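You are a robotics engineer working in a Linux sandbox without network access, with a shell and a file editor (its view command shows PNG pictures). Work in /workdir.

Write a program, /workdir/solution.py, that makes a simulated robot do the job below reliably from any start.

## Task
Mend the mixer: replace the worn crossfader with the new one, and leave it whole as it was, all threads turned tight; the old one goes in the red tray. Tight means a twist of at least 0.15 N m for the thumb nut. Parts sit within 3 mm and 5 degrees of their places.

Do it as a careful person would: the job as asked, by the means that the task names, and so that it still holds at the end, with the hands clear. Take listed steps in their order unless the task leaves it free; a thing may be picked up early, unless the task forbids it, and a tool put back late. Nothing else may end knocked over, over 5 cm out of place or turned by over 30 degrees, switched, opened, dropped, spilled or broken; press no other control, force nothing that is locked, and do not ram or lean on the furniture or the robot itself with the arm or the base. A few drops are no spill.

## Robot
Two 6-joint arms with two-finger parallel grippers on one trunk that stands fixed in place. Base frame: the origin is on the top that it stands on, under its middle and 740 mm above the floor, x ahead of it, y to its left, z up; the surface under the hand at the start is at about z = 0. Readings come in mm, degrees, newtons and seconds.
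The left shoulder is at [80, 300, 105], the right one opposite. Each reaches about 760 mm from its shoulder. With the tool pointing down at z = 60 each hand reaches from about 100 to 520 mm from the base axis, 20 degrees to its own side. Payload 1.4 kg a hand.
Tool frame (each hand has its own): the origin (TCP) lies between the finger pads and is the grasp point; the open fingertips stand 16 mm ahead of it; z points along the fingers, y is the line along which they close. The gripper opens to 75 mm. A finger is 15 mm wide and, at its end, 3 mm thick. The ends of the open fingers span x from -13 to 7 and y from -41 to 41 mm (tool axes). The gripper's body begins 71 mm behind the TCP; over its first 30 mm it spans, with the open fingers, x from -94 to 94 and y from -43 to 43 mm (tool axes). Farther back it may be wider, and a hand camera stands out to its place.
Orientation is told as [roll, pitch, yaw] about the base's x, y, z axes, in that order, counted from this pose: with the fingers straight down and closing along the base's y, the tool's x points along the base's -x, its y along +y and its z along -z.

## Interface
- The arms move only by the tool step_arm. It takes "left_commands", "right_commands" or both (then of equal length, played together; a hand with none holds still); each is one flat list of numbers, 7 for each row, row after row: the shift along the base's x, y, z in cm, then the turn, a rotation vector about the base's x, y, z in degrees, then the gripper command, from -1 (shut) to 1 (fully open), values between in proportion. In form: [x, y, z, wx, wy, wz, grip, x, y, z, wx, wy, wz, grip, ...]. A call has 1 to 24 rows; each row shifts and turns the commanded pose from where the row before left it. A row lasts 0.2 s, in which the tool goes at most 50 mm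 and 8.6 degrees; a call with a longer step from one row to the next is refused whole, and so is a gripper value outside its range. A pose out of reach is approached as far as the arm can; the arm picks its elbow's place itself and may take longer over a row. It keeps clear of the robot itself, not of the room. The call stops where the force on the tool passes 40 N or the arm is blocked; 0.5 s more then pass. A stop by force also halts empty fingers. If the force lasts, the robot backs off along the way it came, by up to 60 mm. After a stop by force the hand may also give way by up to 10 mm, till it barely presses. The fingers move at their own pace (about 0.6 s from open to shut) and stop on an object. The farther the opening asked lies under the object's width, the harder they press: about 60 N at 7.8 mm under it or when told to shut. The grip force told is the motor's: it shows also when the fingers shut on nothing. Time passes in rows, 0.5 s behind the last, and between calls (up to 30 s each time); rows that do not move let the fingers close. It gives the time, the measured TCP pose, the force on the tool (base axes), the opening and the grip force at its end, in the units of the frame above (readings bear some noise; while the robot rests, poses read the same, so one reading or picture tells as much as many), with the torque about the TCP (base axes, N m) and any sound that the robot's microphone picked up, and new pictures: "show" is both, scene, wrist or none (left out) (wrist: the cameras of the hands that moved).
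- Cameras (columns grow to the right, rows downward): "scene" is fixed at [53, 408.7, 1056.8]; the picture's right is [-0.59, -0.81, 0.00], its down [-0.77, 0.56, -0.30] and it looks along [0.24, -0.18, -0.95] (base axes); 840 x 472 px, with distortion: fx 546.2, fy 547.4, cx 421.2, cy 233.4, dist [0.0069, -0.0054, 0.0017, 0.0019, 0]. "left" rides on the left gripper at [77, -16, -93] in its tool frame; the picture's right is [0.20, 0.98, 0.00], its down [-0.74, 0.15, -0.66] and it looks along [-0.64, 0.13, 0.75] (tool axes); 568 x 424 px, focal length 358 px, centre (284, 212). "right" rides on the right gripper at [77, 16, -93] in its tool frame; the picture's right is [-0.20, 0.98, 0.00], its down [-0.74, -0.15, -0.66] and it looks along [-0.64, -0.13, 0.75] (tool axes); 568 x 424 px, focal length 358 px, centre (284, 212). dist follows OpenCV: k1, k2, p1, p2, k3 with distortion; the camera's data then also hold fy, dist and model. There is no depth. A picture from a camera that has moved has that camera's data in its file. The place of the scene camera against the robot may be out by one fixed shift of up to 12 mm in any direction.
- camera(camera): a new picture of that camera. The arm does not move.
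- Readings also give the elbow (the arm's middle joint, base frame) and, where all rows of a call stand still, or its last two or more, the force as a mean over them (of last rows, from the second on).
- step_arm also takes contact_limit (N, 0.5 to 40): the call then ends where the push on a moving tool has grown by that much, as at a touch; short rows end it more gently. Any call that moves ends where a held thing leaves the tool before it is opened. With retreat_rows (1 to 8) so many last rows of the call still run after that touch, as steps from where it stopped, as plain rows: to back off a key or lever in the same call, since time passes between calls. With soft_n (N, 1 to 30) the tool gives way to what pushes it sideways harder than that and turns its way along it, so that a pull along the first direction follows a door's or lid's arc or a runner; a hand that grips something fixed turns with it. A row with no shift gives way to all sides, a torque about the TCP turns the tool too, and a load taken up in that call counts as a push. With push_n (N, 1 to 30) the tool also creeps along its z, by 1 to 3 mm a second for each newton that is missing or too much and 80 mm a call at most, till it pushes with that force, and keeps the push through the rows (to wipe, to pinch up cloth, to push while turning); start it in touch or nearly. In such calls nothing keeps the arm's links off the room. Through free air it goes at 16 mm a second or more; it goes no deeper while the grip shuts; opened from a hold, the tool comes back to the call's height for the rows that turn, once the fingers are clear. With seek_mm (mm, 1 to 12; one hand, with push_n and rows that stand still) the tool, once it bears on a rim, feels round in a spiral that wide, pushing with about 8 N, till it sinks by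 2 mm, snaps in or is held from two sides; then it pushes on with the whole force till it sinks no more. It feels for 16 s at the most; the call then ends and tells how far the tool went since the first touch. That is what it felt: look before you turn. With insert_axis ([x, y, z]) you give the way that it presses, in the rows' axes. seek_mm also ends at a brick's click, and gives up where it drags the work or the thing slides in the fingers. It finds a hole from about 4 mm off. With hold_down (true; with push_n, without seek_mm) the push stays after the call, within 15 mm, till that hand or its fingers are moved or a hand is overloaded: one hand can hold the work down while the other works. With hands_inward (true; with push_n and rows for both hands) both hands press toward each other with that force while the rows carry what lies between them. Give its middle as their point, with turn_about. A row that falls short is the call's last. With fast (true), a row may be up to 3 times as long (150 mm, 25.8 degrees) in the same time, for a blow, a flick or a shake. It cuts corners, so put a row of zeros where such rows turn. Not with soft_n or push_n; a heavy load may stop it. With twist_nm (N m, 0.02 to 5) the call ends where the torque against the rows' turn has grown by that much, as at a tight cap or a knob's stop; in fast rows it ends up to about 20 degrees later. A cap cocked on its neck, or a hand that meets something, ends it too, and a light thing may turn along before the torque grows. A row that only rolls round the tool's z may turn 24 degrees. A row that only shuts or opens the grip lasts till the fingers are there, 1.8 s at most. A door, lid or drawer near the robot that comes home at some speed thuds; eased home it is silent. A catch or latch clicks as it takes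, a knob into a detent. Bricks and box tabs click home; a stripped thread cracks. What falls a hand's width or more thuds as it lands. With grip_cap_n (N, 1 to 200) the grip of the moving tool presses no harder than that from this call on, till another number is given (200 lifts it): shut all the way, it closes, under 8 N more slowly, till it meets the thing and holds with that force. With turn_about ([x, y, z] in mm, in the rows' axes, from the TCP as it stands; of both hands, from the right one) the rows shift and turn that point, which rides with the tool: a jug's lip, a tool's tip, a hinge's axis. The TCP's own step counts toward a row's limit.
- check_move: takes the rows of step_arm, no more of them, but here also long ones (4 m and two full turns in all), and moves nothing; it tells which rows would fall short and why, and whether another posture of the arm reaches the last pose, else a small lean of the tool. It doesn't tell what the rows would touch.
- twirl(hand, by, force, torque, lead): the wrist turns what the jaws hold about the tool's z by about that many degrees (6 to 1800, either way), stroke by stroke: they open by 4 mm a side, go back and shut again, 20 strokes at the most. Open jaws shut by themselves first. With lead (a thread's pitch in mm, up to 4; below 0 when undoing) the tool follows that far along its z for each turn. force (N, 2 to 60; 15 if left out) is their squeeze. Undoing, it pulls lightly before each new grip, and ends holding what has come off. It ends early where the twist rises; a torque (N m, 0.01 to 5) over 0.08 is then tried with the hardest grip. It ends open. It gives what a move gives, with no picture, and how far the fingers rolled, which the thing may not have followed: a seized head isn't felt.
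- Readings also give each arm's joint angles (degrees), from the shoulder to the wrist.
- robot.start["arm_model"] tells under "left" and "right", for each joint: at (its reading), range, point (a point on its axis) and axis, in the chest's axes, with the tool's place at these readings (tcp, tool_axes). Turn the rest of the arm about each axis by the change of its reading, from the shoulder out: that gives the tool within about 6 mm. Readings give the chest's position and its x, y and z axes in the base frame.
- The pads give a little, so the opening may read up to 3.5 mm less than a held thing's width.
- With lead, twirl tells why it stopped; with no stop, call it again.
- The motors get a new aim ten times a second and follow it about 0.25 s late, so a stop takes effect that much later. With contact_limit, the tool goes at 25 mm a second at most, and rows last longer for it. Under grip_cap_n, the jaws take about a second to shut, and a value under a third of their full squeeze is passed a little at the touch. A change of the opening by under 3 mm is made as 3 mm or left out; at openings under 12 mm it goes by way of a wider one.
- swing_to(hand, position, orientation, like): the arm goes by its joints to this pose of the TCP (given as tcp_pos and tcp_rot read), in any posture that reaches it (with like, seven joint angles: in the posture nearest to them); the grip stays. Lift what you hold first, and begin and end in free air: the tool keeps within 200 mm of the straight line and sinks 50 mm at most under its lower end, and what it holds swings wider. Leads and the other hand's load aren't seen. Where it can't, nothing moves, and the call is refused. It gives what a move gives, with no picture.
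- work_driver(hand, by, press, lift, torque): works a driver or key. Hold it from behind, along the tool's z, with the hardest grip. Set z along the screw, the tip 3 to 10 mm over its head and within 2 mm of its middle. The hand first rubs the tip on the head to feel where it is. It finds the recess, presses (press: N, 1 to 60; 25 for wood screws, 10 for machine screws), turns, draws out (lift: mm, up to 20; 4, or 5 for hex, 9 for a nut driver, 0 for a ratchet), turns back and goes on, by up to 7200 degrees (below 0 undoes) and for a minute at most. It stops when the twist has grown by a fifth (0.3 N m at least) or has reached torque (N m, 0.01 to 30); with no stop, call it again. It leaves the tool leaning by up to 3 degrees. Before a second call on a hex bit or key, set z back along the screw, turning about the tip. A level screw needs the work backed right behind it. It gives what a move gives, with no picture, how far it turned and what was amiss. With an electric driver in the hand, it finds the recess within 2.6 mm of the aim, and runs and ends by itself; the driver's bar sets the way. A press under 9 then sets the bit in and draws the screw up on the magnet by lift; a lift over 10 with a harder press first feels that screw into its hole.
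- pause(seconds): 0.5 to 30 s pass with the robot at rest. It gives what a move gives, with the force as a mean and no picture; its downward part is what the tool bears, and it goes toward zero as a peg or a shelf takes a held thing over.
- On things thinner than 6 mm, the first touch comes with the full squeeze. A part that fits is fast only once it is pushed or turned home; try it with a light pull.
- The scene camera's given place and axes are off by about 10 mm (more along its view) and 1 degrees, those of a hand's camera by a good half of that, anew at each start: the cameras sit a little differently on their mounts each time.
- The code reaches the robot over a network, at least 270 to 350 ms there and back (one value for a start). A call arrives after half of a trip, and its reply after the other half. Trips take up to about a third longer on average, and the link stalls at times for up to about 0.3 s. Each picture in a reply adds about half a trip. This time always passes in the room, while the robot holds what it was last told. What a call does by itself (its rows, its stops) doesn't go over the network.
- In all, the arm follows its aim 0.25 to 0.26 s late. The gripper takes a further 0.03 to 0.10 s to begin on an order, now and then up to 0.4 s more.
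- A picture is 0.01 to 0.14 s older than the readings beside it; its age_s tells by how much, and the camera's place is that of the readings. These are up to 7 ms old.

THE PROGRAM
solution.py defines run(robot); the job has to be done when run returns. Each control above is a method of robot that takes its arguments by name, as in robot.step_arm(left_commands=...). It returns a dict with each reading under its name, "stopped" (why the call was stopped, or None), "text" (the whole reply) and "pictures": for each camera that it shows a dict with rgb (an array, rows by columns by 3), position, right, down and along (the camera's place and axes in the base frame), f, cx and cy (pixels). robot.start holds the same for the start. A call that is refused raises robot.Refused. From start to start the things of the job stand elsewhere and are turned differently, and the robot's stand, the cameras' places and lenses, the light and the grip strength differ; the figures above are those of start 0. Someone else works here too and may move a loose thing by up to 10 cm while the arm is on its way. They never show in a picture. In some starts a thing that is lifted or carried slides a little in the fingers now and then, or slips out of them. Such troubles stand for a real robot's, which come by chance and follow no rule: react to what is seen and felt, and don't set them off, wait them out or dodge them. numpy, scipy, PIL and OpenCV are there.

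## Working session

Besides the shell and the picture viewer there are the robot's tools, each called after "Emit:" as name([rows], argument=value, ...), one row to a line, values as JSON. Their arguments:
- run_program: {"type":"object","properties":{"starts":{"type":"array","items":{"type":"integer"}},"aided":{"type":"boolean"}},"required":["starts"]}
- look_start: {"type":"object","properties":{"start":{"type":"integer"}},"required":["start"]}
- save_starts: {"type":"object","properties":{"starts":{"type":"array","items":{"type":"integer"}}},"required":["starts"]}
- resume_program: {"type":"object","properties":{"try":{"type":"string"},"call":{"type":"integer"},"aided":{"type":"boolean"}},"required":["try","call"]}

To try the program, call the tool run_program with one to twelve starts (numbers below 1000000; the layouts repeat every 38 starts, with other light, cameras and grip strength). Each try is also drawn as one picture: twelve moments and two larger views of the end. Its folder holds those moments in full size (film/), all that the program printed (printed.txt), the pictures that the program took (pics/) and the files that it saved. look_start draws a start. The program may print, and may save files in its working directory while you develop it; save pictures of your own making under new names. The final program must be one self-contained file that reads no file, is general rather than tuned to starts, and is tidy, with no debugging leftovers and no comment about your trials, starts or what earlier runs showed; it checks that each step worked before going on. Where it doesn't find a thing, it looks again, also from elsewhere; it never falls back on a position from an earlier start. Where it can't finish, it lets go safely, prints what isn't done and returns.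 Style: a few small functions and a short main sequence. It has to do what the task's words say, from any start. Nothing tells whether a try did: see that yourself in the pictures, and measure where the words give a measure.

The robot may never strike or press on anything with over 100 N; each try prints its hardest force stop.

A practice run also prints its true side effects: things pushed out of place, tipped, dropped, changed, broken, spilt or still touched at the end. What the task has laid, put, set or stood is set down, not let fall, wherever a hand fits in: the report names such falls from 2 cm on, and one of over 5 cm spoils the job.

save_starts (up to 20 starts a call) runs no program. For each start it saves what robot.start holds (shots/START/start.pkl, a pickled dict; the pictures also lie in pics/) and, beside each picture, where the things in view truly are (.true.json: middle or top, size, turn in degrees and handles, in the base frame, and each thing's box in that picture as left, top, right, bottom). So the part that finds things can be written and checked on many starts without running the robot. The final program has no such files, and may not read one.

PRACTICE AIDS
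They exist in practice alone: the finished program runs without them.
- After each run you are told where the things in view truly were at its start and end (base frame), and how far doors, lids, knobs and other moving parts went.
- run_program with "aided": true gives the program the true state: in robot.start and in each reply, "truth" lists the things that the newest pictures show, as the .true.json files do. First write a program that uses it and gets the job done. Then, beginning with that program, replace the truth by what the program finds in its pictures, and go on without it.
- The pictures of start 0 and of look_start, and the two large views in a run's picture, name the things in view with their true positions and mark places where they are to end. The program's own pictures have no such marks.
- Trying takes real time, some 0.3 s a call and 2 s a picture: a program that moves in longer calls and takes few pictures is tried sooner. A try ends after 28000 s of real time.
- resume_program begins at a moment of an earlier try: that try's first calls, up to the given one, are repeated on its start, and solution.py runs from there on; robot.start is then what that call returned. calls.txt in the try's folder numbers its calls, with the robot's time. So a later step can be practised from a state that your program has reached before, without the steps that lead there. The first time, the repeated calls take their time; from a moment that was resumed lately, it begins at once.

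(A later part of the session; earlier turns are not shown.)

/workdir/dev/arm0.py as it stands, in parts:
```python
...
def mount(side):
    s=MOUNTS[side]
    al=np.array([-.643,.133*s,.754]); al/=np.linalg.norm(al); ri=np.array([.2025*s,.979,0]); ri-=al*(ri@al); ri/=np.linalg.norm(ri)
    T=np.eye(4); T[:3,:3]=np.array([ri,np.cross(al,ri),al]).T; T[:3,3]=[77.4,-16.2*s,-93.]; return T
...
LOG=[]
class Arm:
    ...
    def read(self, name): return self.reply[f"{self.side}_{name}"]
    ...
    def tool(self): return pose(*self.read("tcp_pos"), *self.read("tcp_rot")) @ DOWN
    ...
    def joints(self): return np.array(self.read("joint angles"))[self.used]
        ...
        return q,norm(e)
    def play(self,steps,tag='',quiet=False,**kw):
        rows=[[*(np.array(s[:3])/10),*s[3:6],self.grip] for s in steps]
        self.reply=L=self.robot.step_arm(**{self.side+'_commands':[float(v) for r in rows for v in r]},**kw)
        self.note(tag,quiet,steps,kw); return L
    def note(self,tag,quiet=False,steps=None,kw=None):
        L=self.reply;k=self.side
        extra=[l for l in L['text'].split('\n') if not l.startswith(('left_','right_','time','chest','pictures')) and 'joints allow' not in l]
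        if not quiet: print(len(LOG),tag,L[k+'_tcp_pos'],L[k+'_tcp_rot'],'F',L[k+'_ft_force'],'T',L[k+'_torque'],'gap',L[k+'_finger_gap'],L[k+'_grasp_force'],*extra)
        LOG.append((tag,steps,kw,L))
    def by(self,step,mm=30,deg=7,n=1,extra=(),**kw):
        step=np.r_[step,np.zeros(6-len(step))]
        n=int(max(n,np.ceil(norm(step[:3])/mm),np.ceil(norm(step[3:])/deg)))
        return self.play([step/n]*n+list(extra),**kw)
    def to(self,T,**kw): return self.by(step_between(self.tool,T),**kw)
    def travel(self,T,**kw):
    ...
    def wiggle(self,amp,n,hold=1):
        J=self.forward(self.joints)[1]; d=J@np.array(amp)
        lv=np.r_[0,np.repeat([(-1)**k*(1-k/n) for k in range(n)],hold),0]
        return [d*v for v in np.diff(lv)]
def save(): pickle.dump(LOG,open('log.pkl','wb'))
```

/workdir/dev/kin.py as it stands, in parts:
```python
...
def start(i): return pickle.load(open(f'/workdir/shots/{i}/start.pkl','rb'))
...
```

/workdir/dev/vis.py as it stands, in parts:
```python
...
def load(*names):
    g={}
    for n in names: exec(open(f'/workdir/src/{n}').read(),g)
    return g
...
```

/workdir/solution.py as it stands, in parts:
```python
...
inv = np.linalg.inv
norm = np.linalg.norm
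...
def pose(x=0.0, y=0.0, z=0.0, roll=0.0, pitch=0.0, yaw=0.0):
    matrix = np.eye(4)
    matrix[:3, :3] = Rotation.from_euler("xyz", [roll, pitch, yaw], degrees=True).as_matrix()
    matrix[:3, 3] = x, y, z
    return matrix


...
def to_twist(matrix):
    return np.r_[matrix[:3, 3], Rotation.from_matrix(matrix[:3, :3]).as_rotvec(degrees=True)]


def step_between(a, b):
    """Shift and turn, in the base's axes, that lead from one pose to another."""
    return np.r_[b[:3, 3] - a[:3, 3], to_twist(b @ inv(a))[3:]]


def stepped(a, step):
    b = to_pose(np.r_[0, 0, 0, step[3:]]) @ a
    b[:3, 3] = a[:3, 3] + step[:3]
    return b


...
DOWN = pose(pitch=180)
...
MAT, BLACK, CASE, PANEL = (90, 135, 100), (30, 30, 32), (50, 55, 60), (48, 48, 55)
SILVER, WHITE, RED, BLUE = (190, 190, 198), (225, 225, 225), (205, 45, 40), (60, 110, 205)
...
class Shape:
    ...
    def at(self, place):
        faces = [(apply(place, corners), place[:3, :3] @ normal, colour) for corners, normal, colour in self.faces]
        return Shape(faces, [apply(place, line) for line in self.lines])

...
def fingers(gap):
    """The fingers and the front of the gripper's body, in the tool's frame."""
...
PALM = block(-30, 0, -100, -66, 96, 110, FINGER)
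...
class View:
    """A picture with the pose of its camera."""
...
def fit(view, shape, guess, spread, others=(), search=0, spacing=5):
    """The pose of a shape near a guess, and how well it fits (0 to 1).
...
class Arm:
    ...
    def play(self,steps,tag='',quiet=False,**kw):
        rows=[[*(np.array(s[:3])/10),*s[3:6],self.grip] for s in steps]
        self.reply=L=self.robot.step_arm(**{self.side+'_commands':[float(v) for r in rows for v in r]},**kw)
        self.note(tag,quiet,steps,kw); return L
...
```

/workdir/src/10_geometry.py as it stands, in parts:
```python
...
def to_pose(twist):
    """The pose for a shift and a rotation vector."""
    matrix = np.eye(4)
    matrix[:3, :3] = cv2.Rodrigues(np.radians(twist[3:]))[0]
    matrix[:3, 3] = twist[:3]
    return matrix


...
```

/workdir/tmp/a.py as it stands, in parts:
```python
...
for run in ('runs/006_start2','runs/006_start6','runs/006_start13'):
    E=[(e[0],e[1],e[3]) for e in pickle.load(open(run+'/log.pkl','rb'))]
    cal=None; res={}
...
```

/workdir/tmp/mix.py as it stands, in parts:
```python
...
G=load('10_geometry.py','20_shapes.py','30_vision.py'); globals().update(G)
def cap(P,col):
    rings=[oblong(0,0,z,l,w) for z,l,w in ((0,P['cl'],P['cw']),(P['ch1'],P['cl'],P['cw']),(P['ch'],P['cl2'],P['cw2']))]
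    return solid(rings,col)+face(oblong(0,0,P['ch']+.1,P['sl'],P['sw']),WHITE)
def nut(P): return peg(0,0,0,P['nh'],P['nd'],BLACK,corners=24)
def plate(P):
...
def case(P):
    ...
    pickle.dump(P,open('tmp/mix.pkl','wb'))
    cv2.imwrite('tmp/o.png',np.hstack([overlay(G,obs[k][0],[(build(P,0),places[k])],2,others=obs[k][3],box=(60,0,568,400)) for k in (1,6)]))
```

```bash
cd /workdir
python3 - <<'E'
import pickle,re
P=pickle.load(open('/workdir/tmp/mix.pkl','rb'))
src=open('/workdir/tmp/mix.py').read()
body=src[src.index('def cap('):src.index('P=dict')]
open('/workdir/dev/model0.py','w').write('\n'+body+'P='+repr({k:round(float(v),2) for k,v in P.items()})+'\n')
E
cat > dev/x0.py <<'E'
WIG=([.5,.5,-.5,1,1,1],8,1)
class X:
    def __init__(s,robot,side='left'):
        s.robot=robot; s.a=Arm(robot,side); s.side=side; s.cal=pose(); s.S=None
    def view(s):
        a=s.a
        return View(a.reply['pictures'][s.side],a.tool@inv(s.cal)@mount(s.side))
    def hand(s): return [(fingers(s.a.read('finger_gap'))+PALM,s.a.tool)]
    def calib(s):
        v=View(s.a.reply['pictures'][s.side],mount(s.side))
        s.cal,q=max((fit(v,fingers(75),pose(*d),np.array([5,5,5,.3,.3,.3]),search=30) for d in ((0,0,0),(4,0,-5),(-4,0,5))),key=lambda t:t[1]); print('cal',to_twist(s.cal).round(2),q)
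    def look(s,search=40):
        s.M,q=fit(s.view(),s.S,s.M,np.array([15,15,15,4,4,4]),s.hand(),search=search); return q
    def settle(s,T,**kw): s.a.to(T,extra=s.a.wiggle(*WIG),**kw)
    def servo(s,T,n=3,tag='servo'):
        for i in range(n):
            s.settle(s.M@T,show='wrist',quiet=True,tag=tag); q=s.look()
            e=to_twist(inv(T)@inv(s.M)@s.a.tool); print(len(LOG)-1,tag,'q',round(q,2),e.round(1))
            if norm(e[:3])<.8 and norm(e[3:])<.5: break
    def shut(s,g=-1,**kw): s.a.grip=g; s.a.by([0,0,0],**kw)
    def truth(s,*names):
        for t in s.a.reply.get('truth',[]):
            if t['name'] in names: print('   truth',t['name'],t['centre'],t['yaw'],t['tilt'])
def gap(mm): return mm/37.5-1
def mixer(caps,nuts):
    s=plate(P)+case(P)
    for k in caps: s+=cap(P,BLACK).at(pose(k*36,-38,63)) if k else cap(P,RED).at(pose(0,-107,63,yaw=90))
    for k in nuts: s+=nut(P).at(pose(k*85,-122,61))
    return s
E
cat > dev/e4.py <<'E'
def run(robot):
    x=X(robot); a=x.a
    m0=[t for t in robot.start['truth'] if t['name']=='scratch mixer'][0]
    x.M=pose(*m0['centre'][:2],0,yaw=m0['yaw']); caps=[-1,0,1]; x.S=mixer(caps,[-1,1])
    a.by([0,0,25]); a.travel(x.M@pose(0,-107,135,yaw=90)@DOWN,tag='over',show='wrist')
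    x.calib(); x.look()
    for k,(cx,cy,w),spot in ((0,(0,-107,14),(300,420)),(1,(36,-38,24),(260,420)),(-1,(-36,-38,24),(220,420))):
        a.grip=gap(w+16)
        a.travel(x.M@pose(cx,cy,130,yaw=90)@DOWN,quiet=True)
        x.servo(pose(cx,cy,108,yaw=90)@DOWN)
        x.servo(pose(cx,cy,82,yaw=90)@DOWN)
        x.shut(tag='shut',show='wrist')
        for i in range(7): a.by([0,0,5],tag='pull')
        a.by([0,0,5],tag='pulled',show='both'); x.truth('red fader cap','black fader cap','scratch mixer')
        caps.remove(k); x.S=mixer(caps,[-1,1])
        a.by([0,0,10],quiet=True)
        a.travel(pose(*spot,120)@DOWN,quiet=True)
        a.to(pose(*spot,34)@DOWN,tag='low',show='wrist')
        a.by([0,0,-25],mm=3,contact_limit=4,tag='touch')
        x.shut(gap(w+16),tag='open',show='wrist'); a.by([0,0,25],show='wrist',tag='left'); a.by([0,0,80],quiet=True)
    a.travel(x.M@pose(85,-122,130,yaw=90)@DOWN,quiet=True)
    a.grip=gap(40)
    x.servo(pose(85,-122,106,yaw=90)@DOWN)
    x.servo(pose(85,-122,82,yaw=90)@DOWN)
    for i in range(2):
        a.reply=robot.twirl(hand='left',by=-360,lead=-1); a.note('twirl')
        a.by([0,0,0],tag='after',show='wrist'); x.truth('thumb nut')
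    save()
E
cat > dev/b.sh <<'E'
cd /workdir; cat src/10* src/20* src/30* dev/arm0.py dev/model0.py dev/x0.py dev/$1.py > solution.py
E
sh dev/b.sh e4
```

```text
(no output)
```

Emit:
run_program(starts=[2], aided=true)

```text
start 2: the program ran to its end; ended at 309 s after 77 calls; force stops 0; side effects: none; picture: runs/007_start2/film.png
truly, at the start (base frame, mm): scratch mixer middle [330.0, 68.0, 38.0], turned -135.0 degrees; face plate middle [277.0, 121.0, 69.0], turned -135.0 degrees; new crossfader middle [100.0, 58.0, 10.0], turned -4.0 degrees; thumb nut middle [304.0, 214.0, 69.0], turned -135.0 degrees; black fader cap middle [328.0, 120.0, 72.0], turned -135.0 degrees; thumb nut middle [183.0, 94.0, 69.0], turned -135.0 degrees; black fader cap middle [277.0, 69.0, 72.0], turned -135.0 degrees; red fader cap middle [254.0, 144.0, 72.0], turned -135.0 degrees; worn crossfader middle [254.0, 144.0, 54.0], turned -135.0 degrees; scrap tray top [402.0, 316.0, 4.0], turned -101.0 degrees; red tray middle [402.0, 316.0, 13.0], turned -101.0 degrees; cable tie tub middle [354.0, -382.0, 56.0], turned -135.0 degrees; jack packet middle [262.0, -460.0, 20.0], turned -128.0 degrees; leaflet middle [774.0, 220.0, 133.0], turned -126.0 degrees; contact cleaner tin middle [177.0, -544.0, 70.0], turned -135.0 degrees
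truly, at the end (base frame, mm): scratch mixer middle [330.0, 68.0, 38.0], turned -135.0 degrees; face plate middle [278.0, 121.0, 69.0], turned -135.0 degrees; new crossfader middle [100.0, 58.0, 10.0], turned -4.0 degrees; thumb nut middle [305.0, 214.0, 69.0], turned -135.0 degrees; black fader cap middle [219.0, 425.0, 9.0], turned -89.0 degrees; thumb nut middle [184.0, 95.0, 70.0], turned -47.0 degrees; black fader cap middle [259.0, 423.0, 9.0], turned -88.0 degrees; red fader cap middle [300.0, 424.0, 9.0], turned -89.0 degrees; worn crossfader middle [255.0, 144.0, 54.0], turned -135.0 degrees; scrap tray top [402.0, 316.0, 4.0], turned -101.0 degrees; cable tie tub middle [354.0, -382.0, 56.0], turned -135.0 degrees; jack packet middle [262.0, -460.0, 20.0], turned -128.0 degrees; red tray middle [402.0, 316.0, 13.0], turned -101.0 degrees; contact cleaner tin middle [177.0, -544.0, 70.0], turned -135.0 degrees
53.7
53 pull [328.8, 126.3, 81.0] [-1.1, 2.5, -46.1] F [-2.7, 1.8, -5.0] T [-0.04, 0.03, -0.03] gap 23.4 53.8
54 pull [328.9, 126.9, 81.3] [-1.1, 2.5, -46.1] F [-2.8, 2.1, -7.4] T [-0.04, 0.06, -0.02] gap 23.4 54.0
55 pull [329.0, 126.3, 81.7] [-1.2, 3.1, -46.2] F [-5.6, 4.3, -9.6] T [-0.24, -0.16, 0.02] gap 23.4 54.4
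56 pull [329.4, 126.8, 82.2] [-1.7, 3.8, -46.4] F [-0.4, 0.7, -10.3] T [-0.25, -0.12, -0.12] gap 23.4 53.5
57 pull [329.4, 127.0, 82.1] [-1.7, 3.8, -46.6] F [-7.5, 3.0, -17.5] T [0.08, -0.18, -0.18] gap 23.4 54.0
58 pull [329.3, 126.6, 82.3] [-1.7, 4.4, -46.4] F [-4.6, 2.2, -17.1] T [0.15, -0.21, -0.03] gap 23.4 54.2
59 pull [329.9, 126.1, 83.3] [-1.6, 4.9, -46.2] F [-4.1, 2.8, -19.6] T [0.13, -0.15, -0.11] gap 23.4 54.2
60 pulled [329.9, 127.1, 117.8] [-1.1, 2.6, -46.2] F [-0.4, 0.8, -2.0] T [-0.02, -0.01, 0.0] gap 23.4 54.0 heard: pop
   truth scratch mixer [330.0, 68.0, 38.0] -135.0 0
   truth black fader cap [328.0, 121.0, 109.0] -135.0 2
   truth black fader cap [259.0, 423.0, 9.0] -88.0 0
   truth red fader cap [300.0, 424.0, 9.0] -89.0 0
63 low [220.8, 420.6, 35.9] [0.2, -0.5, -0.1] F [-0.5, 1.3, 1.6] T [-0.01, 0.02, -0.01] gap 23.4 54.1
64 touch [219.1, 420.2, 18.2] [0.1, -0.2, -0.1] F [1.1, 0.6, -0.6] T [0.04, -0.01, 0.0] gap 23.4 53.9 stopped in row 9 (left hand): the force on the tool changed by as much as was asked; the commanded pose now lies on the row's line, as far along as the tool got
65 open [219.4, 420.0, 18.1] [0.1, -0.2, -0.1] F [0.5, -1.0, 0.3] T [0.01, 0.01, -0.01] gap 39.6 0.0
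66 left [217.7, 420.0, 40.6] [-0.1, 0.1, -0.1] F [0.1, -1.2, -1.7] T [0.04, -0.02, 0.02] gap 39.6 0.0
69 servo q 0.77 [ 0.8 -3.2 -4.6  0.6  0.1 -0.1]
70 servo q 0.78 [-0.2 -0.3  0.1  0.  -0.1  0.1]
71 servo q 0.7 [ 0.8  0.3 -0.   0.   0.2 -0.1]
72 servo q 0.69 [-0.6 -0.3  0.2 -0.  -0.2  0. ]
73 twirl [185.1, 101.9, 80.6] [1.6, 1.4, 43.9] F [0.3, -0.9, 0.7] T [-0.01, -0.02, -0.02] gap 74.6 0.1 fingers rolled: -281.0 strokes: 4
74 after [185.1, 101.8, 80.6] [1.6, 1.4, 43.9] F [0.1, 0.0, -0.7] T [0.02, -0.01, 0.01] gap 39.6 0.1
   truth thumb nut [305.0, 214.0, 69.0] -135.0 0
   truth thumb nut [184.0, 95.0, 70.0] 128.0 0
75 twirl [185.0, 101.7, 80.9] [1.6, 1.6, 42.3] F [0.4, 0.7, 0.4] T [0.02, 0.0, 0.02] gap 74.9 0.1 fingers rolled: -189.0 strokes: 3
76 after [185.2, 101.8, 81.0] [1.6, 1.6, 42.3] F [-0.3, -0.2, -0.5] T [-0.04, -0.02, 0.01] gap 39.9 0.0
   truth thumb nut [305.0, 214.0, 69.0] -135.0 0
   truth thumb nut [184.0, 95.0, 70.0] -47.0 0
```

```bash
cd /workdir; R=runs/007_start2; sed -n 1,24p $R/printed.txt | cut -c1-170; grep -n twirl $R/calls.txt | cut -c1-200; cat > tmp/sh.py <<'E'
import sys,pickle,cv2,numpy as np
# sh.py run scale cols box idx...
run=sys.argv[1]; sc=float(sys.argv[2]); cols=int(sys.argv[3]); box=eval(sys.argv[4]) or (0,0,568,424)
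L=pickle.load(open(run+'/log.pkl','rb')); ims=[]
for k in sys.argv[5:]:
    e=L[int(k)]; P=e[3]['pictures']; p=P.get('left') or P.get('right')
    im=((p['rgb'][box[1]:box[3],box[0]:box[2],::-1]/255.)**.75*255).astype('u1')
    im=cv2.resize(im,None,fx=sc,fy=sc,interpolation=cv2.INTER_CUBIC if sc>1 else cv2.INTER_AREA)
    cv2.putText(im,f'{k} {e[0]}',(4,14),0,.5,(0,255,255),1); ims.append(im)
while len(ims)%cols: ims.append(ims[0]*0)
cv2.imwrite('tmp/o.png',np.vstack([np.hstack(ims[k:k+cols]) for k in range(0,len(ims),cols)]))
E
python3 -c "
import pickle
print([(i,e[0]) for i,e in enumerate(pickle.load(open('$R/log.pkl','rb'))) if e[3].get('pictures')])"
```

```text
0  [394.2, 296.8, 142.1] [-0.3, 1.0, 0.0] F [-4.0, -0.8, -2.5] T [0.02, -0.02, 0.05] gap 74.9 0.0
1 over [256.0, 144.0, 134.8] [0.0, 0.4, -44.5] F [0.9, 1.0, -1.0] T [-0.02, 0.01, 0.0] gap 74.9 0.1
cal [-1.6  -3.12 -6.22 -0.31 -0.03 -0.21] 0.724337265778467
3 servo q 0.75 [ 0.6 -1.2  1.7  0.1  0.2  0.4]
4 servo q 0.76 [1.  0.5 0.2 0.  0.2 0. ]
5 servo q 0.76 [-0.7 -0.1  0.1  0.2  0.1 -0. ]
6 servo q 0.68 [ 1.  -0.   0.2 -0.2 -0.7 -0.2]
7 servo q 0.66 [-0.  -0.4  0.4  0.1  0.3  0. ]
8 shut [256.0, 149.4, 81.2] [-1.0, 2.8, -46.2] F [-0.5, 0.4, 0.3] T [-0.07, -0.02, -0.03] gap 13.5 53.9
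9 pull [255.7, 149.9, 81.1] [-1.0, 3.0, -46.2] F [-1.3, 1.6, -4.8] T [-0.03, 0.1, -0.01] gap 13.5 53.6
10 pull [255.6, 150.1, 81.5] [-1.1, 3.1, -46.2] F [-2.2, 3.1, -9.6] T [-0.05, 0.02, 0.04] gap 13.5 53.6
11 pull [255.8, 150.2, 81.6] [-1.1, 3.5, -46.2] F [-3.7, 2.9, -13.7] T [-0.23, -0.1, -0.01] gap 13.5 53.8
12 pull [256.4, 149.7, 87.9] [-1.3, 4.2, -46.3] F [-0.9, 1.4, -2.4] T [0.09, 0.03, 0.02] gap 13.5 53.7 heard: pop
13 pull [255.9, 149.7, 103.1] [-1.2, 3.4, -46.3] F [-0.5, 0.9, -2.0] T [0.0, -0.04, 0.01] gap 13.5 53.6
14 pull [256.3, 149.8, 108.2] [-1.1, 3.2, -46.2] F [-2.2, 0.6, -2.3] T [-0.05, 0.01, -0.01] gap 13.5 53.6
15 pull [256.3, 149.6, 113.7] [-1.1, 3.3, -46.3] F [-0.1, 0.2, 0.0] T [0.01, 0.02, -0.02] gap 13.5 54.1
16 pulled [256.2, 149.4, 118.5] [-1.1, 3.2, -46.3] F [-0.1, 0.0, -0.4] T [-0.01, -0.04, -0.02] gap 13.5 54.3
   truth scratch mixer [330.0, 68.0, 38.0] -135.0 0
   truth black fader cap [328.0, 120.0, 72.0] -135.0 0
   truth black fader cap [277.0, 69.0, 72.0] -135.0 0
   truth red fader cap [254.0, 144.0, 110.0] -135.0 0
19 low [300.6, 421.3, 35.0] [-0.2, -0.1, 0.1] F [-3.0, -1.4, -0.2] T [0.02, 0.01, 0.06] gap 13.5 54.2
20 touch [300.8, 422.0, 17.7] [-0.1, -0.1, 0.1] F [-0.7, 0.4, -0.2] T [-0.02, -0.02, -0.03] gap 13.5 54.0 stopped in row 8 (left hand): the force on the tool changed by a
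21 open [300.8, 421.9, 17.7] [-0.1, -0.1, 0.1] F [0.9, -0.1, -0.5] T [0.0, -0.02, -0.01] gap 29.4 0.1
74:74 237.6 s twirl
76:76 307.2 s twirl
[(1, 'over'), (3, 'servo'), (4, 'servo'), (5, 'servo'), (6, 'servo'), (7, 'servo'), (8, 'shut'), (16, 'pulled'), (19, 'low'), (21, 'open'), (22, 'left'), (25, 'servo'), (26, 'servo'), (27, 'servo'), (28, 'servo'), (29, 'servo'), (30, 'shut'), (38, 'pulled'), (41, 'low'), (43, 'open'), (44, 'left'), (47, 'servo'), (48, 'servo'), (49, 'servo'), (50, 'servo'), (51, 'servo'), (52, 'shut'), (60, 'pulled'), (63, 'low'), (65, 'open'), (66, 'left'), (69, 'servo'), (70, 'servo'), (71, 'servo'), (72, 'servo'), (74, 'after'), (76, 'after')]
```

```bash
cd /workdir; python3 tmp/sh.py runs/007_start2 1 3 "(0,0,568,330)" 8 16 22 30 38 44 66 72 76
```

```text
(no output)
```

View /workdir/tmp/o.png

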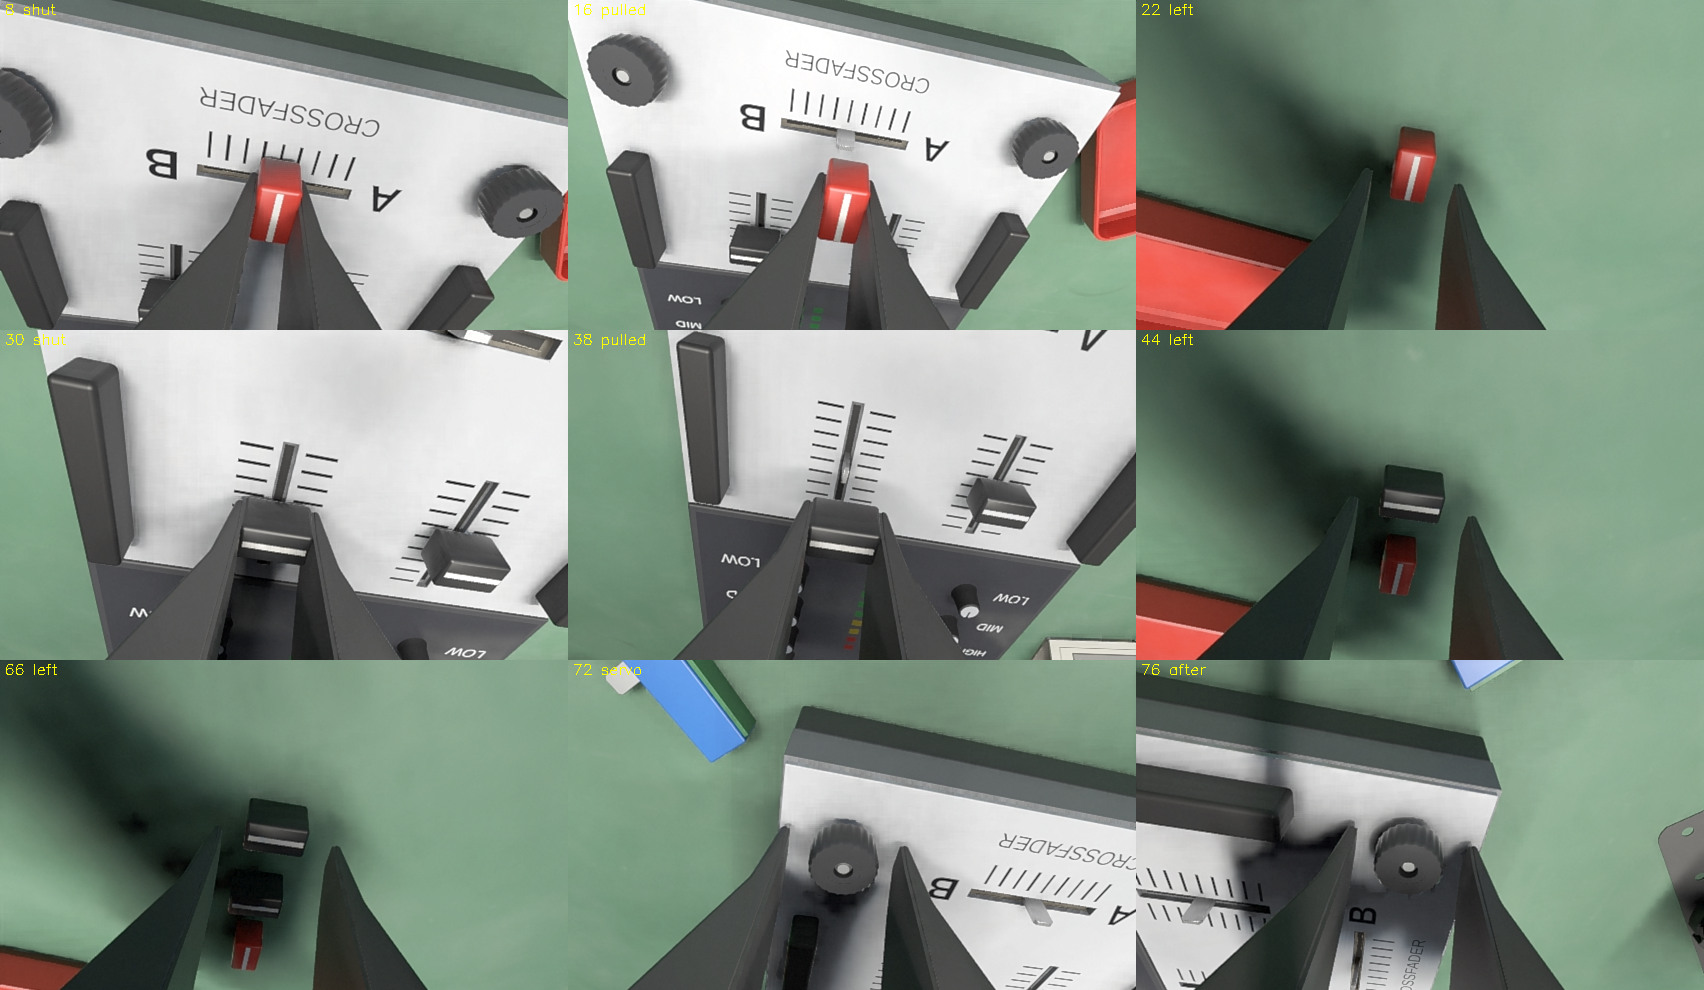

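```bash
cd /workdir; cat > dev/e5.py <<'E'
def run(robot):
    x=X(robot); a=x.a
    x.cal=to_pose(np.array([-1.6,-3.12,-6.22,-0.31,-0.03,-0.21]))
    x.M=pose(330,68,0,yaw=-135); x.S=mixer([],[-1,1]); a.grip=gap(38)
    a.by([0,0,0],show='wrist'); x.look(); print(a.joints)
    x.servo(pose(85,-122,83,yaw=180)@DOWN,1)
    z=a.tool[:3,2]
    for i in range(14):
        a.grip=gap(38); a.by([0,0,0,*(a.tool[:3,2]*(a.joints[5]*0+ (170 if i else 170)))],deg=15,quiet=True)
        if i==0: x.look; x.servo(pose(85,-122,83,yaw=10)@DOWN,2); A=a.tool
        else: x.settle(pose(0,0,.4*i)@A,tag='back',quiet=True)
        x.shut(-1,quiet=True,grip_cap_n=20)
        a.by([0,0,0.4,*(-a.tool[:3,2]*170)],deg=12,tag='turn',show='wrist' )
        x.truth('thumb nut') if i in(0,13) else print('   ',[(t['centre'],t['yaw']) for t in a.reply['truth'] if t['name']=='thumb nut' and t['centre'][0]<250],a.reply['time'])
        x.shut(gap(38),quiet=True)
    save()
E
sh dev/b.sh e5
```

```text
(no output)
```

Emit:
resume_program(try="007_start2", call=77, aided=true)

```text
start 2: the program ran to its end; ended at 512 s after 73 calls; force stops 0; side effects: none; picture: runs/008_start2/film.png
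truly, at the start (base frame, mm): scratch mixer middle [330.0, 68.0, 38.0], turned -135.0 degrees; face plate middle [277.0, 121.0, 69.0], turned -135.0 degrees; new crossfader middle [100.0, 58.0, 10.0], turned -4.0 degrees; thumb nut middle [304.0, 214.0, 69.0], turned -135.0 degrees; black fader cap middle [328.0, 120.0, 72.0], turned -135.0 degrees; thumb nut middle [183.0, 94.0, 69.0], turned -135.0 degrees; black fader cap middle [277.0, 69.0, 72.0], turned -135.0 degrees; red fader cap middle [254.0, 144.0, 72.0], turned -135.0 degrees; worn crossfader middle [254.0, 144.0, 54.0], turned -135.0 degrees; scrap tray top [402.0, 316.0, 4.0], turned -101.0 degrees; red tray middle [402.0, 316.0, 13.0], turned -101.0 degrees; cable tie tub middle [354.0, -382.0, 56.0], turned -135.0 degrees; jack packet middle [262.0, -460.0, 20.0], turned -128.0 degrees; leaflet middle [774.0, 220.0, 133.0], turned -126.0 degrees; contact cleaner tin middle [177.0, -544.0, 70.0], turned -135.0 degrees
truly, at the end (base frame, mm): scratch mixer middle [330.0, 68.0, 38.0], turned -135.0 degrees; face plate middle [278.0, 121.0, 69.0], turned -135.0 degrees; new crossfader middle [100.0, 58.0, 10.0], turned -4.0 degrees; thumb nut middle [305.0, 214.0, 69.0], turned -135.0 degrees; black fader cap middle [219.0, 425.0, 9.0], turned -89.0 degrees; thumb nut middle [184.0, 95.0, 75.0], turned 157.0 degrees; black fader cap middle [259.0, 423.0, 9.0], turned -88.0 degrees; red fader cap middle [300.0, 424.0, 9.0], turned -89.0 degrees; worn crossfader middle [255.0, 144.0, 54.0], turned -135.0 degrees; scrap tray top [402.0, 316.0, 4.0], turned -101.0 degrees; cable tie tub middle [354.0, -382.0, 56.0], turned -135.0 degrees; jack packet middle [262.0, -460.0, 20.0], turned -128.0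 degrees; red tray middle [402.0, 316.0, 13.0], turned -101.0 degrees; contact cleaner tin middle [177.0, -544.0, 70.0], turned -135.0 degrees
0  [185.1, 101.9, 81.2] [1.6, 1.6, 42.3] F [0.6, -0.4, 0.6] T [0.0, -0.01, -0.02] gap 37.0 0.0
[ 45.8  -6.6 121.1  67.1  88.4  88. ]
1 servo q 0.68 [-0.6  0.4  0.9  1.3 -0.5  0.1]
3 servo q 0.76 [-4.1 -4.3  2.1  0.4 -0.4  0.8]
4 servo q 0.76 [-0.6  1.3 -0.1 -0.1 -0.2 -0.1]
6 turn [186.4, 101.7, 82.4] [3.6, 1.4, 42.8] F [-0.7, -0.7, -0.9] T [-0.23, -0.2, -0.05] gap 22.8 16.3
   truth thumb nut [305.0, 214.0, 69.0] -135.0 0
   truth thumb nut [184.0, 95.0, 71.0] 120.0 0
11 turn [187.0, 102.0, 82.3] [3.4, 0.8, 42.8] F [-0.4, -1.8, 1.2] T [0.0, -0.01, -0.05] gap 23.1 16.5
    [([184.0, 95.0, 71.0], -70.0)] 343.3
16 turn [186.4, 101.7, 83.3] [3.0, 1.3, 42.6] F [0.2, -2.7, 0.9] T [0.01, 0.0, 0.0] gap 23.1 16.3
    [([184.0, 95.0, 72.0], 98.0)] 357.5
21 turn [186.6, 102.0, 83.8] [2.4, 0.6, 42.4] F [0.0, -1.5, 0.3] T [0.01, -0.1, -0.03] gap 22.4 16.2
    [([184.0, 95.0, 72.0], -93.0)] 372.3
26 turn [186.5, 101.7, 84.1] [3.0, 1.3, 42.0] F [2.7, -1.9, 0.2] T [-0.01, 0.05, -0.02] gap 23.1 16.6
    [([184.0, 95.0, 73.0], 75.0)] 386.0
31 turn [186.3, 101.2, 84.4] [2.9, 1.5, 42.3] F [0.5, -1.1, -0.2] T [-0.07, -0.07, -0.05] gap 22.8 15.9
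    [([184.0, 95.0, 73.0], -117.0)] 399.6
36 turn [186.6, 101.7, 84.4] [2.9, 1.1, 42.3] F [-0.1, -2.9, 1.2] T [0.1, -0.01, -0.07] gap 22.8 16.4
    [([184.0, 95.0, 74.0], 52.0)] 413.2
41 turn [186.5, 102.1, 85.1] [2.9, 1.0, 42.2] F [-3.2, -0.3, 0.7] T [-0.1, -0.1, -0.02] gap 23.1 16.0
    [([184.0, 95.0, 74.0], -140.0)] 427.0
46 turn [185.9, 101.2, 84.9] [2.5, 0.8, 42.0] F [-1.8, 0.3, -0.7] T [-0.09, -0.15, -0.1] gap 22.8 16.3
    [([184.0, 95.0, 74.0], 28.0)] 440.7
51 turn [186.4, 102.0, 85.9] [1.8, 1.0, 42.9] F [0.1, -1.7, 1.9] T [0.11, -0.02, -0.04] gap 23.1 16.3
    [([184.0, 95.0, 75.0], -161.0)] 454.8
56 turn [186.7, 101.7, 86.1] [2.9, 1.1, 43.0] F [1.2, -3.1, 0.7] T [0.04, 0.0, -0.05] gap 23.1 16.2
    [([184.0, 95.0, 75.0], 8.0)] 468.5
61 turn [187.0, 101.7, 86.3] [2.6, 1.0, 43.0] F [1.2, -1.3, 1.2] T [0.03, 0.01, -0.04] gap 22.4 16.2
    [([184.0, 95.0, 75.0], 178.0)] 482.2
66 turn [186.8, 102.0, 87.2] [2.4, 0.5, 42.5] F [1.0, -2.7, 1.1] T [0.04, 0.05, -0.02] gap 23.1 16.6
    [([184.0, 95.0, 75.0], -13.0)] 495.7
71 turn [186.3, 101.9, 86.7] [2.7, 0.4, 42.7] F [-0.4, 1.6, -0.8] T [-0.03, 0.02, -0.04] gap 22.8 16.3
   truth thumb nut [305.0, 214.0, 69.0] -135.0 0
   truth thumb nut [184.0, 95.0, 75.0] 157.0 1
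```

```bash
cd /workdir
tail -2 runs/008_start2/calls.txt
cat > dev/e6.py <<'E'
def run(robot):
    x=X(robot); a=x.a
    x.cal=to_pose(np.array([-1.6,-3.12,-6.22,-0.31,-0.03,-0.21]))
    x.M=pose(330,68,0,yaw=-135); x.S=mixer([],[-1]); a.grip=gap(38)
    a.by([0,0,0],show='wrist'); x.look()
    def park(spot):
        x.shut(-1,tag='shut',show='wrist',grip_cap_n=30); a.by([0,0,15],mm=4,tag='lift',show='wrist'); a.by([0,0,25],tag='lift',show='wrist')
        a.travel(pose(*spot,125)@DOWN,quiet=True)
        a.to(pose(*spot,30)@DOWN,tag='low',show='wrist')
        a.by([0,0,-25],mm=3,contact_limit=4,tag='touch')
        x.shut(gap(40),tag='open',show='wrist'); a.by([0,0,25],show='wrist',tag='left'); a.by([0,0,80],quiet=True)
    x.servo(pose(85,-122,88,yaw=180)@DOWN,2)
    park((300,470))
    a.travel(x.M@pose(-85,-122,125,yaw=90)@DOWN,quiet=True)
    x.servo(pose(-85,-122,106,yaw=90)@DOWN,1)
    y0=90+a.joints[5]*-1+85; print(a.joints,y0)
    x.servo(pose(-85,-122,106,yaw=y0)@DOWN,1); print(a.joints)
    x.servo(pose(-85,-122,82,yaw=y0)@DOWN); B=a.tool
    a.by([0,0,0,0,0,-170],deg=8,quiet=True)
    x.servo(pose(-85,-122,82,yaw=y0-170)@DOWN); A=a.tool
    def arc(A,B,s,n,dz):
        P=[]
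        for t in np.linspace(0,1,n+1):
            e=step_between(pose(*A[:3,3])@pose(yaw=s*170)@pose(*-A[:3,3])@A,B)
            P.append(stepped(pose(*A[:3,3])@pose(yaw=s*170*t)@pose(*-A[:3,3])@A,e*t+np.array([0,0,dz*t,0,0,0])))
        return [step_between(p,q) for p,q in zip(P,P[1:])]
    for i in range(14):
        a.grip=-1; a.play([np.zeros(6)]+arc(A,B,1,21,.45),tag='turn',grip_cap_n=20,quiet=i not in(0,13))
        if i==13: break
        a.grip=gap(38); a.play([np.zeros(6)]+arc(B,A,-1,21,0),tag='back',quiet=i>0)
    x.S=mixer([],[])
    park((260,470))
    a.grip=gap(35)
    a.travel(x.M@pose(-94.3,-60,125,yaw=90)@DOWN,quiet=True)
    x.servo(pose(-94.3,-66,108,yaw=90)@DOWN,2)
    x.servo(pose(-94.3,-66,80,yaw=90)@DOWN)
    x.shut(-1,tag='shut',show='wrist',grip_cap_n=200)
    for i in range(5): a.by([0,0,8],mm=4,tag='lift',show='both' if i==4 else 'wrist'); x.truth('face plate')
    save()
E
sh dev/b.sh e6
```

```text
149 510.2 s step_arm
150 511.8 s step_arm
```

Emit:
resume_program(try="008_start2", call=150, aided=true)

```text
start 2: the program crashed; ended at 549 s after 16 calls; force stops 0; side effects: none; picture: runs/009_start2/film.png
truly, at the start (base frame, mm): scratch mixer middle [330.0, 68.0, 38.0], turned -135.0 degrees; face plate middle [277.0, 121.0, 69.0], turned -135.0 degrees; new crossfader middle [100.0, 58.0, 10.0], turned -4.0 degrees; thumb nut middle [304.0, 214.0, 69.0], turned -135.0 degrees; black fader cap middle [328.0, 120.0, 72.0], turned -135.0 degrees; thumb nut middle [183.0, 94.0, 69.0], turned -135.0 degrees; black fader cap middle [277.0, 69.0, 72.0], turned -135.0 degrees; red fader cap middle [254.0, 144.0, 72.0], turned -135.0 degrees; worn crossfader middle [254.0, 144.0, 54.0], turned -135.0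 degrees; scrap tray top [402.0, 316.0, 4.0], turned -101.0 degrees; red tray middle [402.0, 316.0, 13.0], turned -101.0 degrees; cable tie tub middle [354.0, -382.0, 56.0], turned -135.0 degrees; jack packet middle [262.0, -460.0, 20.0], turned -128.0 degrees; leaflet middle [774.0, 220.0, 133.0], turned -126.0 degrees; contact cleaner tin middle [177.0, -544.0, 70.0], turned -135.0 degrees
truly, at the end (base frame, mm): scratch mixer middle [330.0, 68.0, 38.0], turned -135.0 degrees; face plate middle [278.0, 121.0, 69.0], turned -135.0 degrees; new crossfader middle [100.0, 58.0, 10.0], turned -4.0 degrees; thumb nut middle [305.0, 214.0, 69.0], turned -135.0 degrees; black fader cap middle [219.0, 425.0, 9.0], turned -89.0 degrees; thumb nut middle [302.0, 475.0, 8.0], turned 113.0 degrees; black fader cap middle [259.0, 423.0, 9.0], turned -88.0 degrees; red fader cap middle [300.0, 424.0, 9.0], turned -89.0 degrees; worn crossfader middle [255.0, 144.0, 54.0], turned -135.0 degrees; scrap tray top [402.0, 316.0, 4.0], turned -101.0 degrees; red tray middle [402.0, 316.0, 13.0], turned -101.0 degrees; cable tie tub middle [354.0, -382.0, 56.0], turned -135.0 degrees; jack packet middle [262.0, -460.0, 20.0], turned -128.0 degrees; contact cleaner tin middle [177.0, -544.0, 70.0], turned -135.0 degrees
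85.1, 100.7, 85.0] [2.5, 1.0, 43.5] F [-0.7, 0.5, 0.0] T [0.03, 0.02, 0.02] gap 22.8 26.2
4 lift [184.7, 101.9, 97.6] [3.0, 1.0, 43.5] F [-0.1, -0.3, -0.8] T [0.01, -0.03, 0.02] gap 22.8 25.5
5 lift [183.9, 101.8, 122.7] [2.9, 1.0, 43.4] F [-0.4, 0.4, -2.1] T [-0.02, -0.01, -0.01] gap 22.8 26.0
8 low [301.6, 471.4, 33.0] [0.2, -0.6, 0.0] F [1.0, 0.7, 1.4] T [-0.03, 0.04, 0.04] gap 22.8 25.7
9 touch [301.6, 471.0, 18.5] [0.1, -0.5, -0.1] F [-0.7, -0.1, -0.6] T [-0.01, 0.0, -0.02] gap 22.8 26.3 stopped in row 8 (left hand): the force on the tool changed by as much as was asked; the commanded pose now lies on the row's line, as far along as the tool got
10 open [301.4, 470.8, 18.6] [0.0, -0.3, -0.1] F [-1.2, -0.3, 0.5] T [-0.02, -0.01, -0.01] gap 39.6 0.0
11 left [300.6, 471.1, 40.0] [-0.2, 0.1, 0.0] F [-1.2, -0.3, -0.5] T [0.03, -0.05, 0.02] gap 39.6 0.0
14 servo q 0.76 [-2.7  1.4  3.1 -0.7  1.  -0.2]
[ 22.5   9.3 100.6  73.   90.3 -23.7] 198.7
Traceback (most recent call last):
  File "solution.py", line 496, in run
    x.servo(pose(-85,-122,106,yaw=y0)@DOWN,1); print(a.joints)
    ~~~~~~~^^^^^^^^^^^^^^^^^^^^^^^^^^^^^^^^^^
  File "solution.py", line 467, in servo
    s.settle(s.M@T,show='wrist',quiet=True,tag=tag); q=s.look()
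    ~~~~~~~~^^^^^^^^^^^^^^^^^^^^^^^^^^^^^^^^^^^^^^^
  File "solution.py", line 464, in settle
    def settle(s,T,**kw): s.a.to(T,extra=s.a.wiggle(*WIG),**kw)
                          ~~~~~~^^^^^^^^^^^^^^^^^^^^^^^^^^^^^^^
  File "solution.py", line 406, in to
    def to(self,T,**kw): return self.by(step_between(self.tool,T),**kw)
                                ~~~~~~~^^^^^^^^^^^^^^^^^^^^^^^^^^^^^^^^
  File "solution.py", line 405, in by
    return self.play([step/n]*n+list(extra),**kw)
           ~~~~~~~~~^^^^^^^^^^^^^^^^^^^^^^^^^^^^^
  File "solution.py", line 395, in play
    self.reply=L=self.robot.step_arm(**{self.side+'_commands':[float(v) for r in rows for v in r]},**kw)
                 ~~~~~~~~~~~~~~~~~~~^^^^^^^^^^^^^^^^^^^^^^^^^^^^^^^^^^^^^^^^^^^^^^^^^^^^^^^^^^^^^^^^^^^^
Refused: commands must be a list of 7 to 168 entries
```

```bash
cd /workdir; python3 - <<'E'
s=open('dev/arm0.py').read()
s=s.replace("""    def play(self,steps,tag='',quiet=False,**kw):
""","""    def play(self,steps,tag='',quiet=False,**kw):
        while len(steps)>24: self.play(steps[:24],quiet=True); steps=steps[24:]
""")
open('dev/arm0.py','w').write(s)
s=open('dev/e6.py').read()
i=s.index("    x.servo(pose(85,-122,88"); j=s.index("    y0=90")
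s=s[:i]+s[j:]
open('dev/e6.py','w').write(s)
E
tail -1 runs/009_start2/calls.txt; sh dev/b.sh e6
```

```text
165 548.2 s step_arm
```

Emit:
resume_program(try="009_start2", call=165, aided=true)

```text
start 2: the program ran to its end; ended at 787 s after 56 calls; force stops 0; side effects: scratch plate is still touched; picture: runs/010_start2/film.png
truly, at the start (base frame, mm): scratch mixer middle [330.0, 68.0, 38.0], turned -135.0 degrees; face plate middle [277.0, 121.0, 69.0], turned -135.0 degrees; new crossfader middle [100.0, 58.0, 10.0], turned -4.0 degrees; thumb nut middle [304.0, 214.0, 69.0], turned -135.0 degrees; black fader cap middle [328.0, 120.0, 72.0], turned -135.0 degrees; thumb nut middle [183.0, 94.0, 69.0], turned -135.0 degrees; black fader cap middle [277.0, 69.0, 72.0], turned -135.0 degrees; red fader cap middle [254.0, 144.0, 72.0], turned -135.0 degrees; worn crossfader middle [254.0, 144.0, 54.0], turned -135.0 degrees; scrap tray top [402.0, 316.0, 4.0], turned -101.0 degrees; red tray middle [402.0, 316.0, 13.0], turned -101.0 degrees; cable tie tub middle [354.0, -382.0, 56.0], turned -135.0 degrees; jack packet middle [262.0, -460.0, 20.0], turned -128.0 degrees; leaflet middle [774.0, 220.0, 133.0], turned -126.0 degrees; contact cleaner tin middle [177.0, -544.0, 70.0], turned -135.0 degrees
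truly, at the end (base frame, mm): scratch mixer middle [330.0, 68.0, 38.0], turned -135.0 degrees; face plate middle [282.0, 121.0, 98.0], turned -135.0 degrees; new crossfader middle [100.0, 58.0, 10.0], turned -4.0 degrees; thumb nut middle [260.0, 476.0, 8.0], turned 6.0 degrees; black fader cap middle [219.0, 425.0, 9.0], turned -89.0 degrees; thumb nut middle [302.0, 475.0, 8.0], turned 113.0 degrees; black fader cap middle [259.0, 423.0, 9.0], turned -88.0 degrees; red fader cap middle [300.0, 424.0, 9.0], turned -89.0 degrees; worn crossfader middle [255.0, 144.0, 54.0], turned -135.0 degrees; scrap tray top [402.0, 316.0, 4.0], turned -101.0 degrees; red tray middle [402.0, 316.0, 13.0], turned -101.0 degrees; cable tie tub middle [354.0, -382.0, 56.0], turned -135.0 degrees; contact cleaner tin middle [177.0, -544.0, 70.0], turned -135.0 degrees; leaflet middle [774.0, 220.0, 133.0], turned -126.0 degrees
  89.7  71.1]
3 servo q 0.7 [ 0.9  1.5 -0.5  1.2 -0.4  0.5]
4 servo q 0.69 [-0.2  0.4  0.8 -0.2 -0.2  0.3]
5 servo q 0.71 [-0.  -0.3 -0.   0.1  0.1 -0.2]
7 servo q 0.8 [-3.9 -1.9 -0.6  0.4 -1.   0.4]
8 servo q 0.8 [ 0.2  0.3 -0.1 -0.1 -0.2 -0.3]
9 turn [304.8, 216.3, 80.3] [2.7, 2.1, 62.1] F [2.5, -0.9, 1.7] T [-0.07, 0.06, -0.08] gap 23.1 16.6
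10 back [308.0, 218.3, 78.5] [-2.6, -0.4, -106.7] F [-1.1, -0.2, -0.1] T [0.0, -0.04, 0.03] gap 38.0 0.0
35 turn [303.8, 214.1, 80.1] [2.8, 2.0, 62.4] F [-1.7, 0.6, 0.7] T [0.0, -0.02, -0.03] gap 23.1 15.8
36 shut [304.1, 214.8, 80.2] [2.8, 2.1, 62.6] F [1.2, -0.5, 1.4] T [0.02, 0.01, -0.03] gap 22.8 30.5
37 lift [303.0, 215.0, 91.6] [3.1, 2.2, 62.7] F [-0.3, 0.6, -1.4] T [-0.03, -0.01, 0.03] gap 22.8 30.7
38 lift [303.0, 215.2, 116.5] [3.1, 2.2, 62.8] F [-1.0, -0.3, -1.2] T [-0.02, -0.01, -0.01] gap 22.8 30.7
40 low [261.0, 472.0, 32.2] [0.2, -0.3, -0.1] F [1.1, -0.5, -1.2] T [-0.02, 0.02, 0.08] gap 22.8 31.2
41 touch [261.9, 471.6, 16.8] [0.2, -0.4, -0.3] F [-0.4, -0.4, 0.3] T [-0.04, 0.0, -0.01] gap 22.8 30.8 stopped in row 8 (left hand): the force on the tool changed by as much as was asked; the commanded pose now lies on the row's line, as far along as the tool got
42 open [262.1, 472.1, 17.2] [0.3, -0.2, -0.3] F [-0.3, 0.4, -1.4] T [0.0, -0.03, -0.01] gap 39.9 0.1
43 left [260.6, 470.9, 38.2] [-0.1, 0.4, -0.3] F [-0.2, 0.5, -1.3] T [0.02, -0.03, -0.01] gap 39.9 0.0
46 servo q 0.77 [-5.5 -1.5  4.3 -0.   0.4  0.1]
47 servo q 0.81 [ 0.5 -0.2  0.2  0.1  0.2 -0. ]
48 servo q 0.72 [ 0.7 -0.4 -1.  -0.  -0.1 -0. ]
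49 servo q 0.7 [0.3 0.  0.1 0.  0.2 0. ]
50 shut [350.8, 185.7, 78.1] [-1.6, 1.8, -46.3] F [0.2, 0.6, -0.3] T [-0.06, -0.03, -0.02] gap 11.6 53.3
51 lift [351.6, 185.9, 80.6] [-1.4, 1.9, -46.3] F [-1.7, 0.6, -3.1] T [0.1, -0.12, -0.04] gap 11.6 53.6
   truth face plate [279.0, 122.0, 70.0] -135.0 0
52 lift [351.5, 186.6, 87.7] [-1.4, 2.2, -46.2] F [-1.2, -0.3, -3.7] T [0.17, -0.21, -0.02] gap 11.6 54.2
   truth face plate [279.0, 122.0, 77.0] -135.0 1
53 lift [351.6, 186.0, 95.4] [-1.3, 2.3, -46.3] F [2.4, -0.1, -3.0] T [0.15, -0.16, -0.07] gap 11.6 53.8
   truth face plate [279.0, 122.0, 84.0] -135.0 1
54 lift [353.5, 185.5, 101.9] [-1.0, 2.0, -46.3] F [-1.8, 1.5, -3.4] T [0.14, -0.16, -0.05] gap 11.6 54.5
   truth face plate [281.0, 121.0, 91.0] -135.0 1
55 lift [354.5, 185.8, 109.7] [-0.9, 1.9, -46.2] F [0.0, 0.6, -3.4] T [0.13, -0.2, -0.03] gap 11.6 53.7
   truth face plate [282.0, 121.0, 98.0] -135.0 1
```

```bash
cd /workdir; python3 tmp/sh.py runs/010_start2 1 3 "()" 38 43 49 50 53 55;  tail -1 runs/010_start2/calls.txt
```

```text
221 786.1 s step_arm
```

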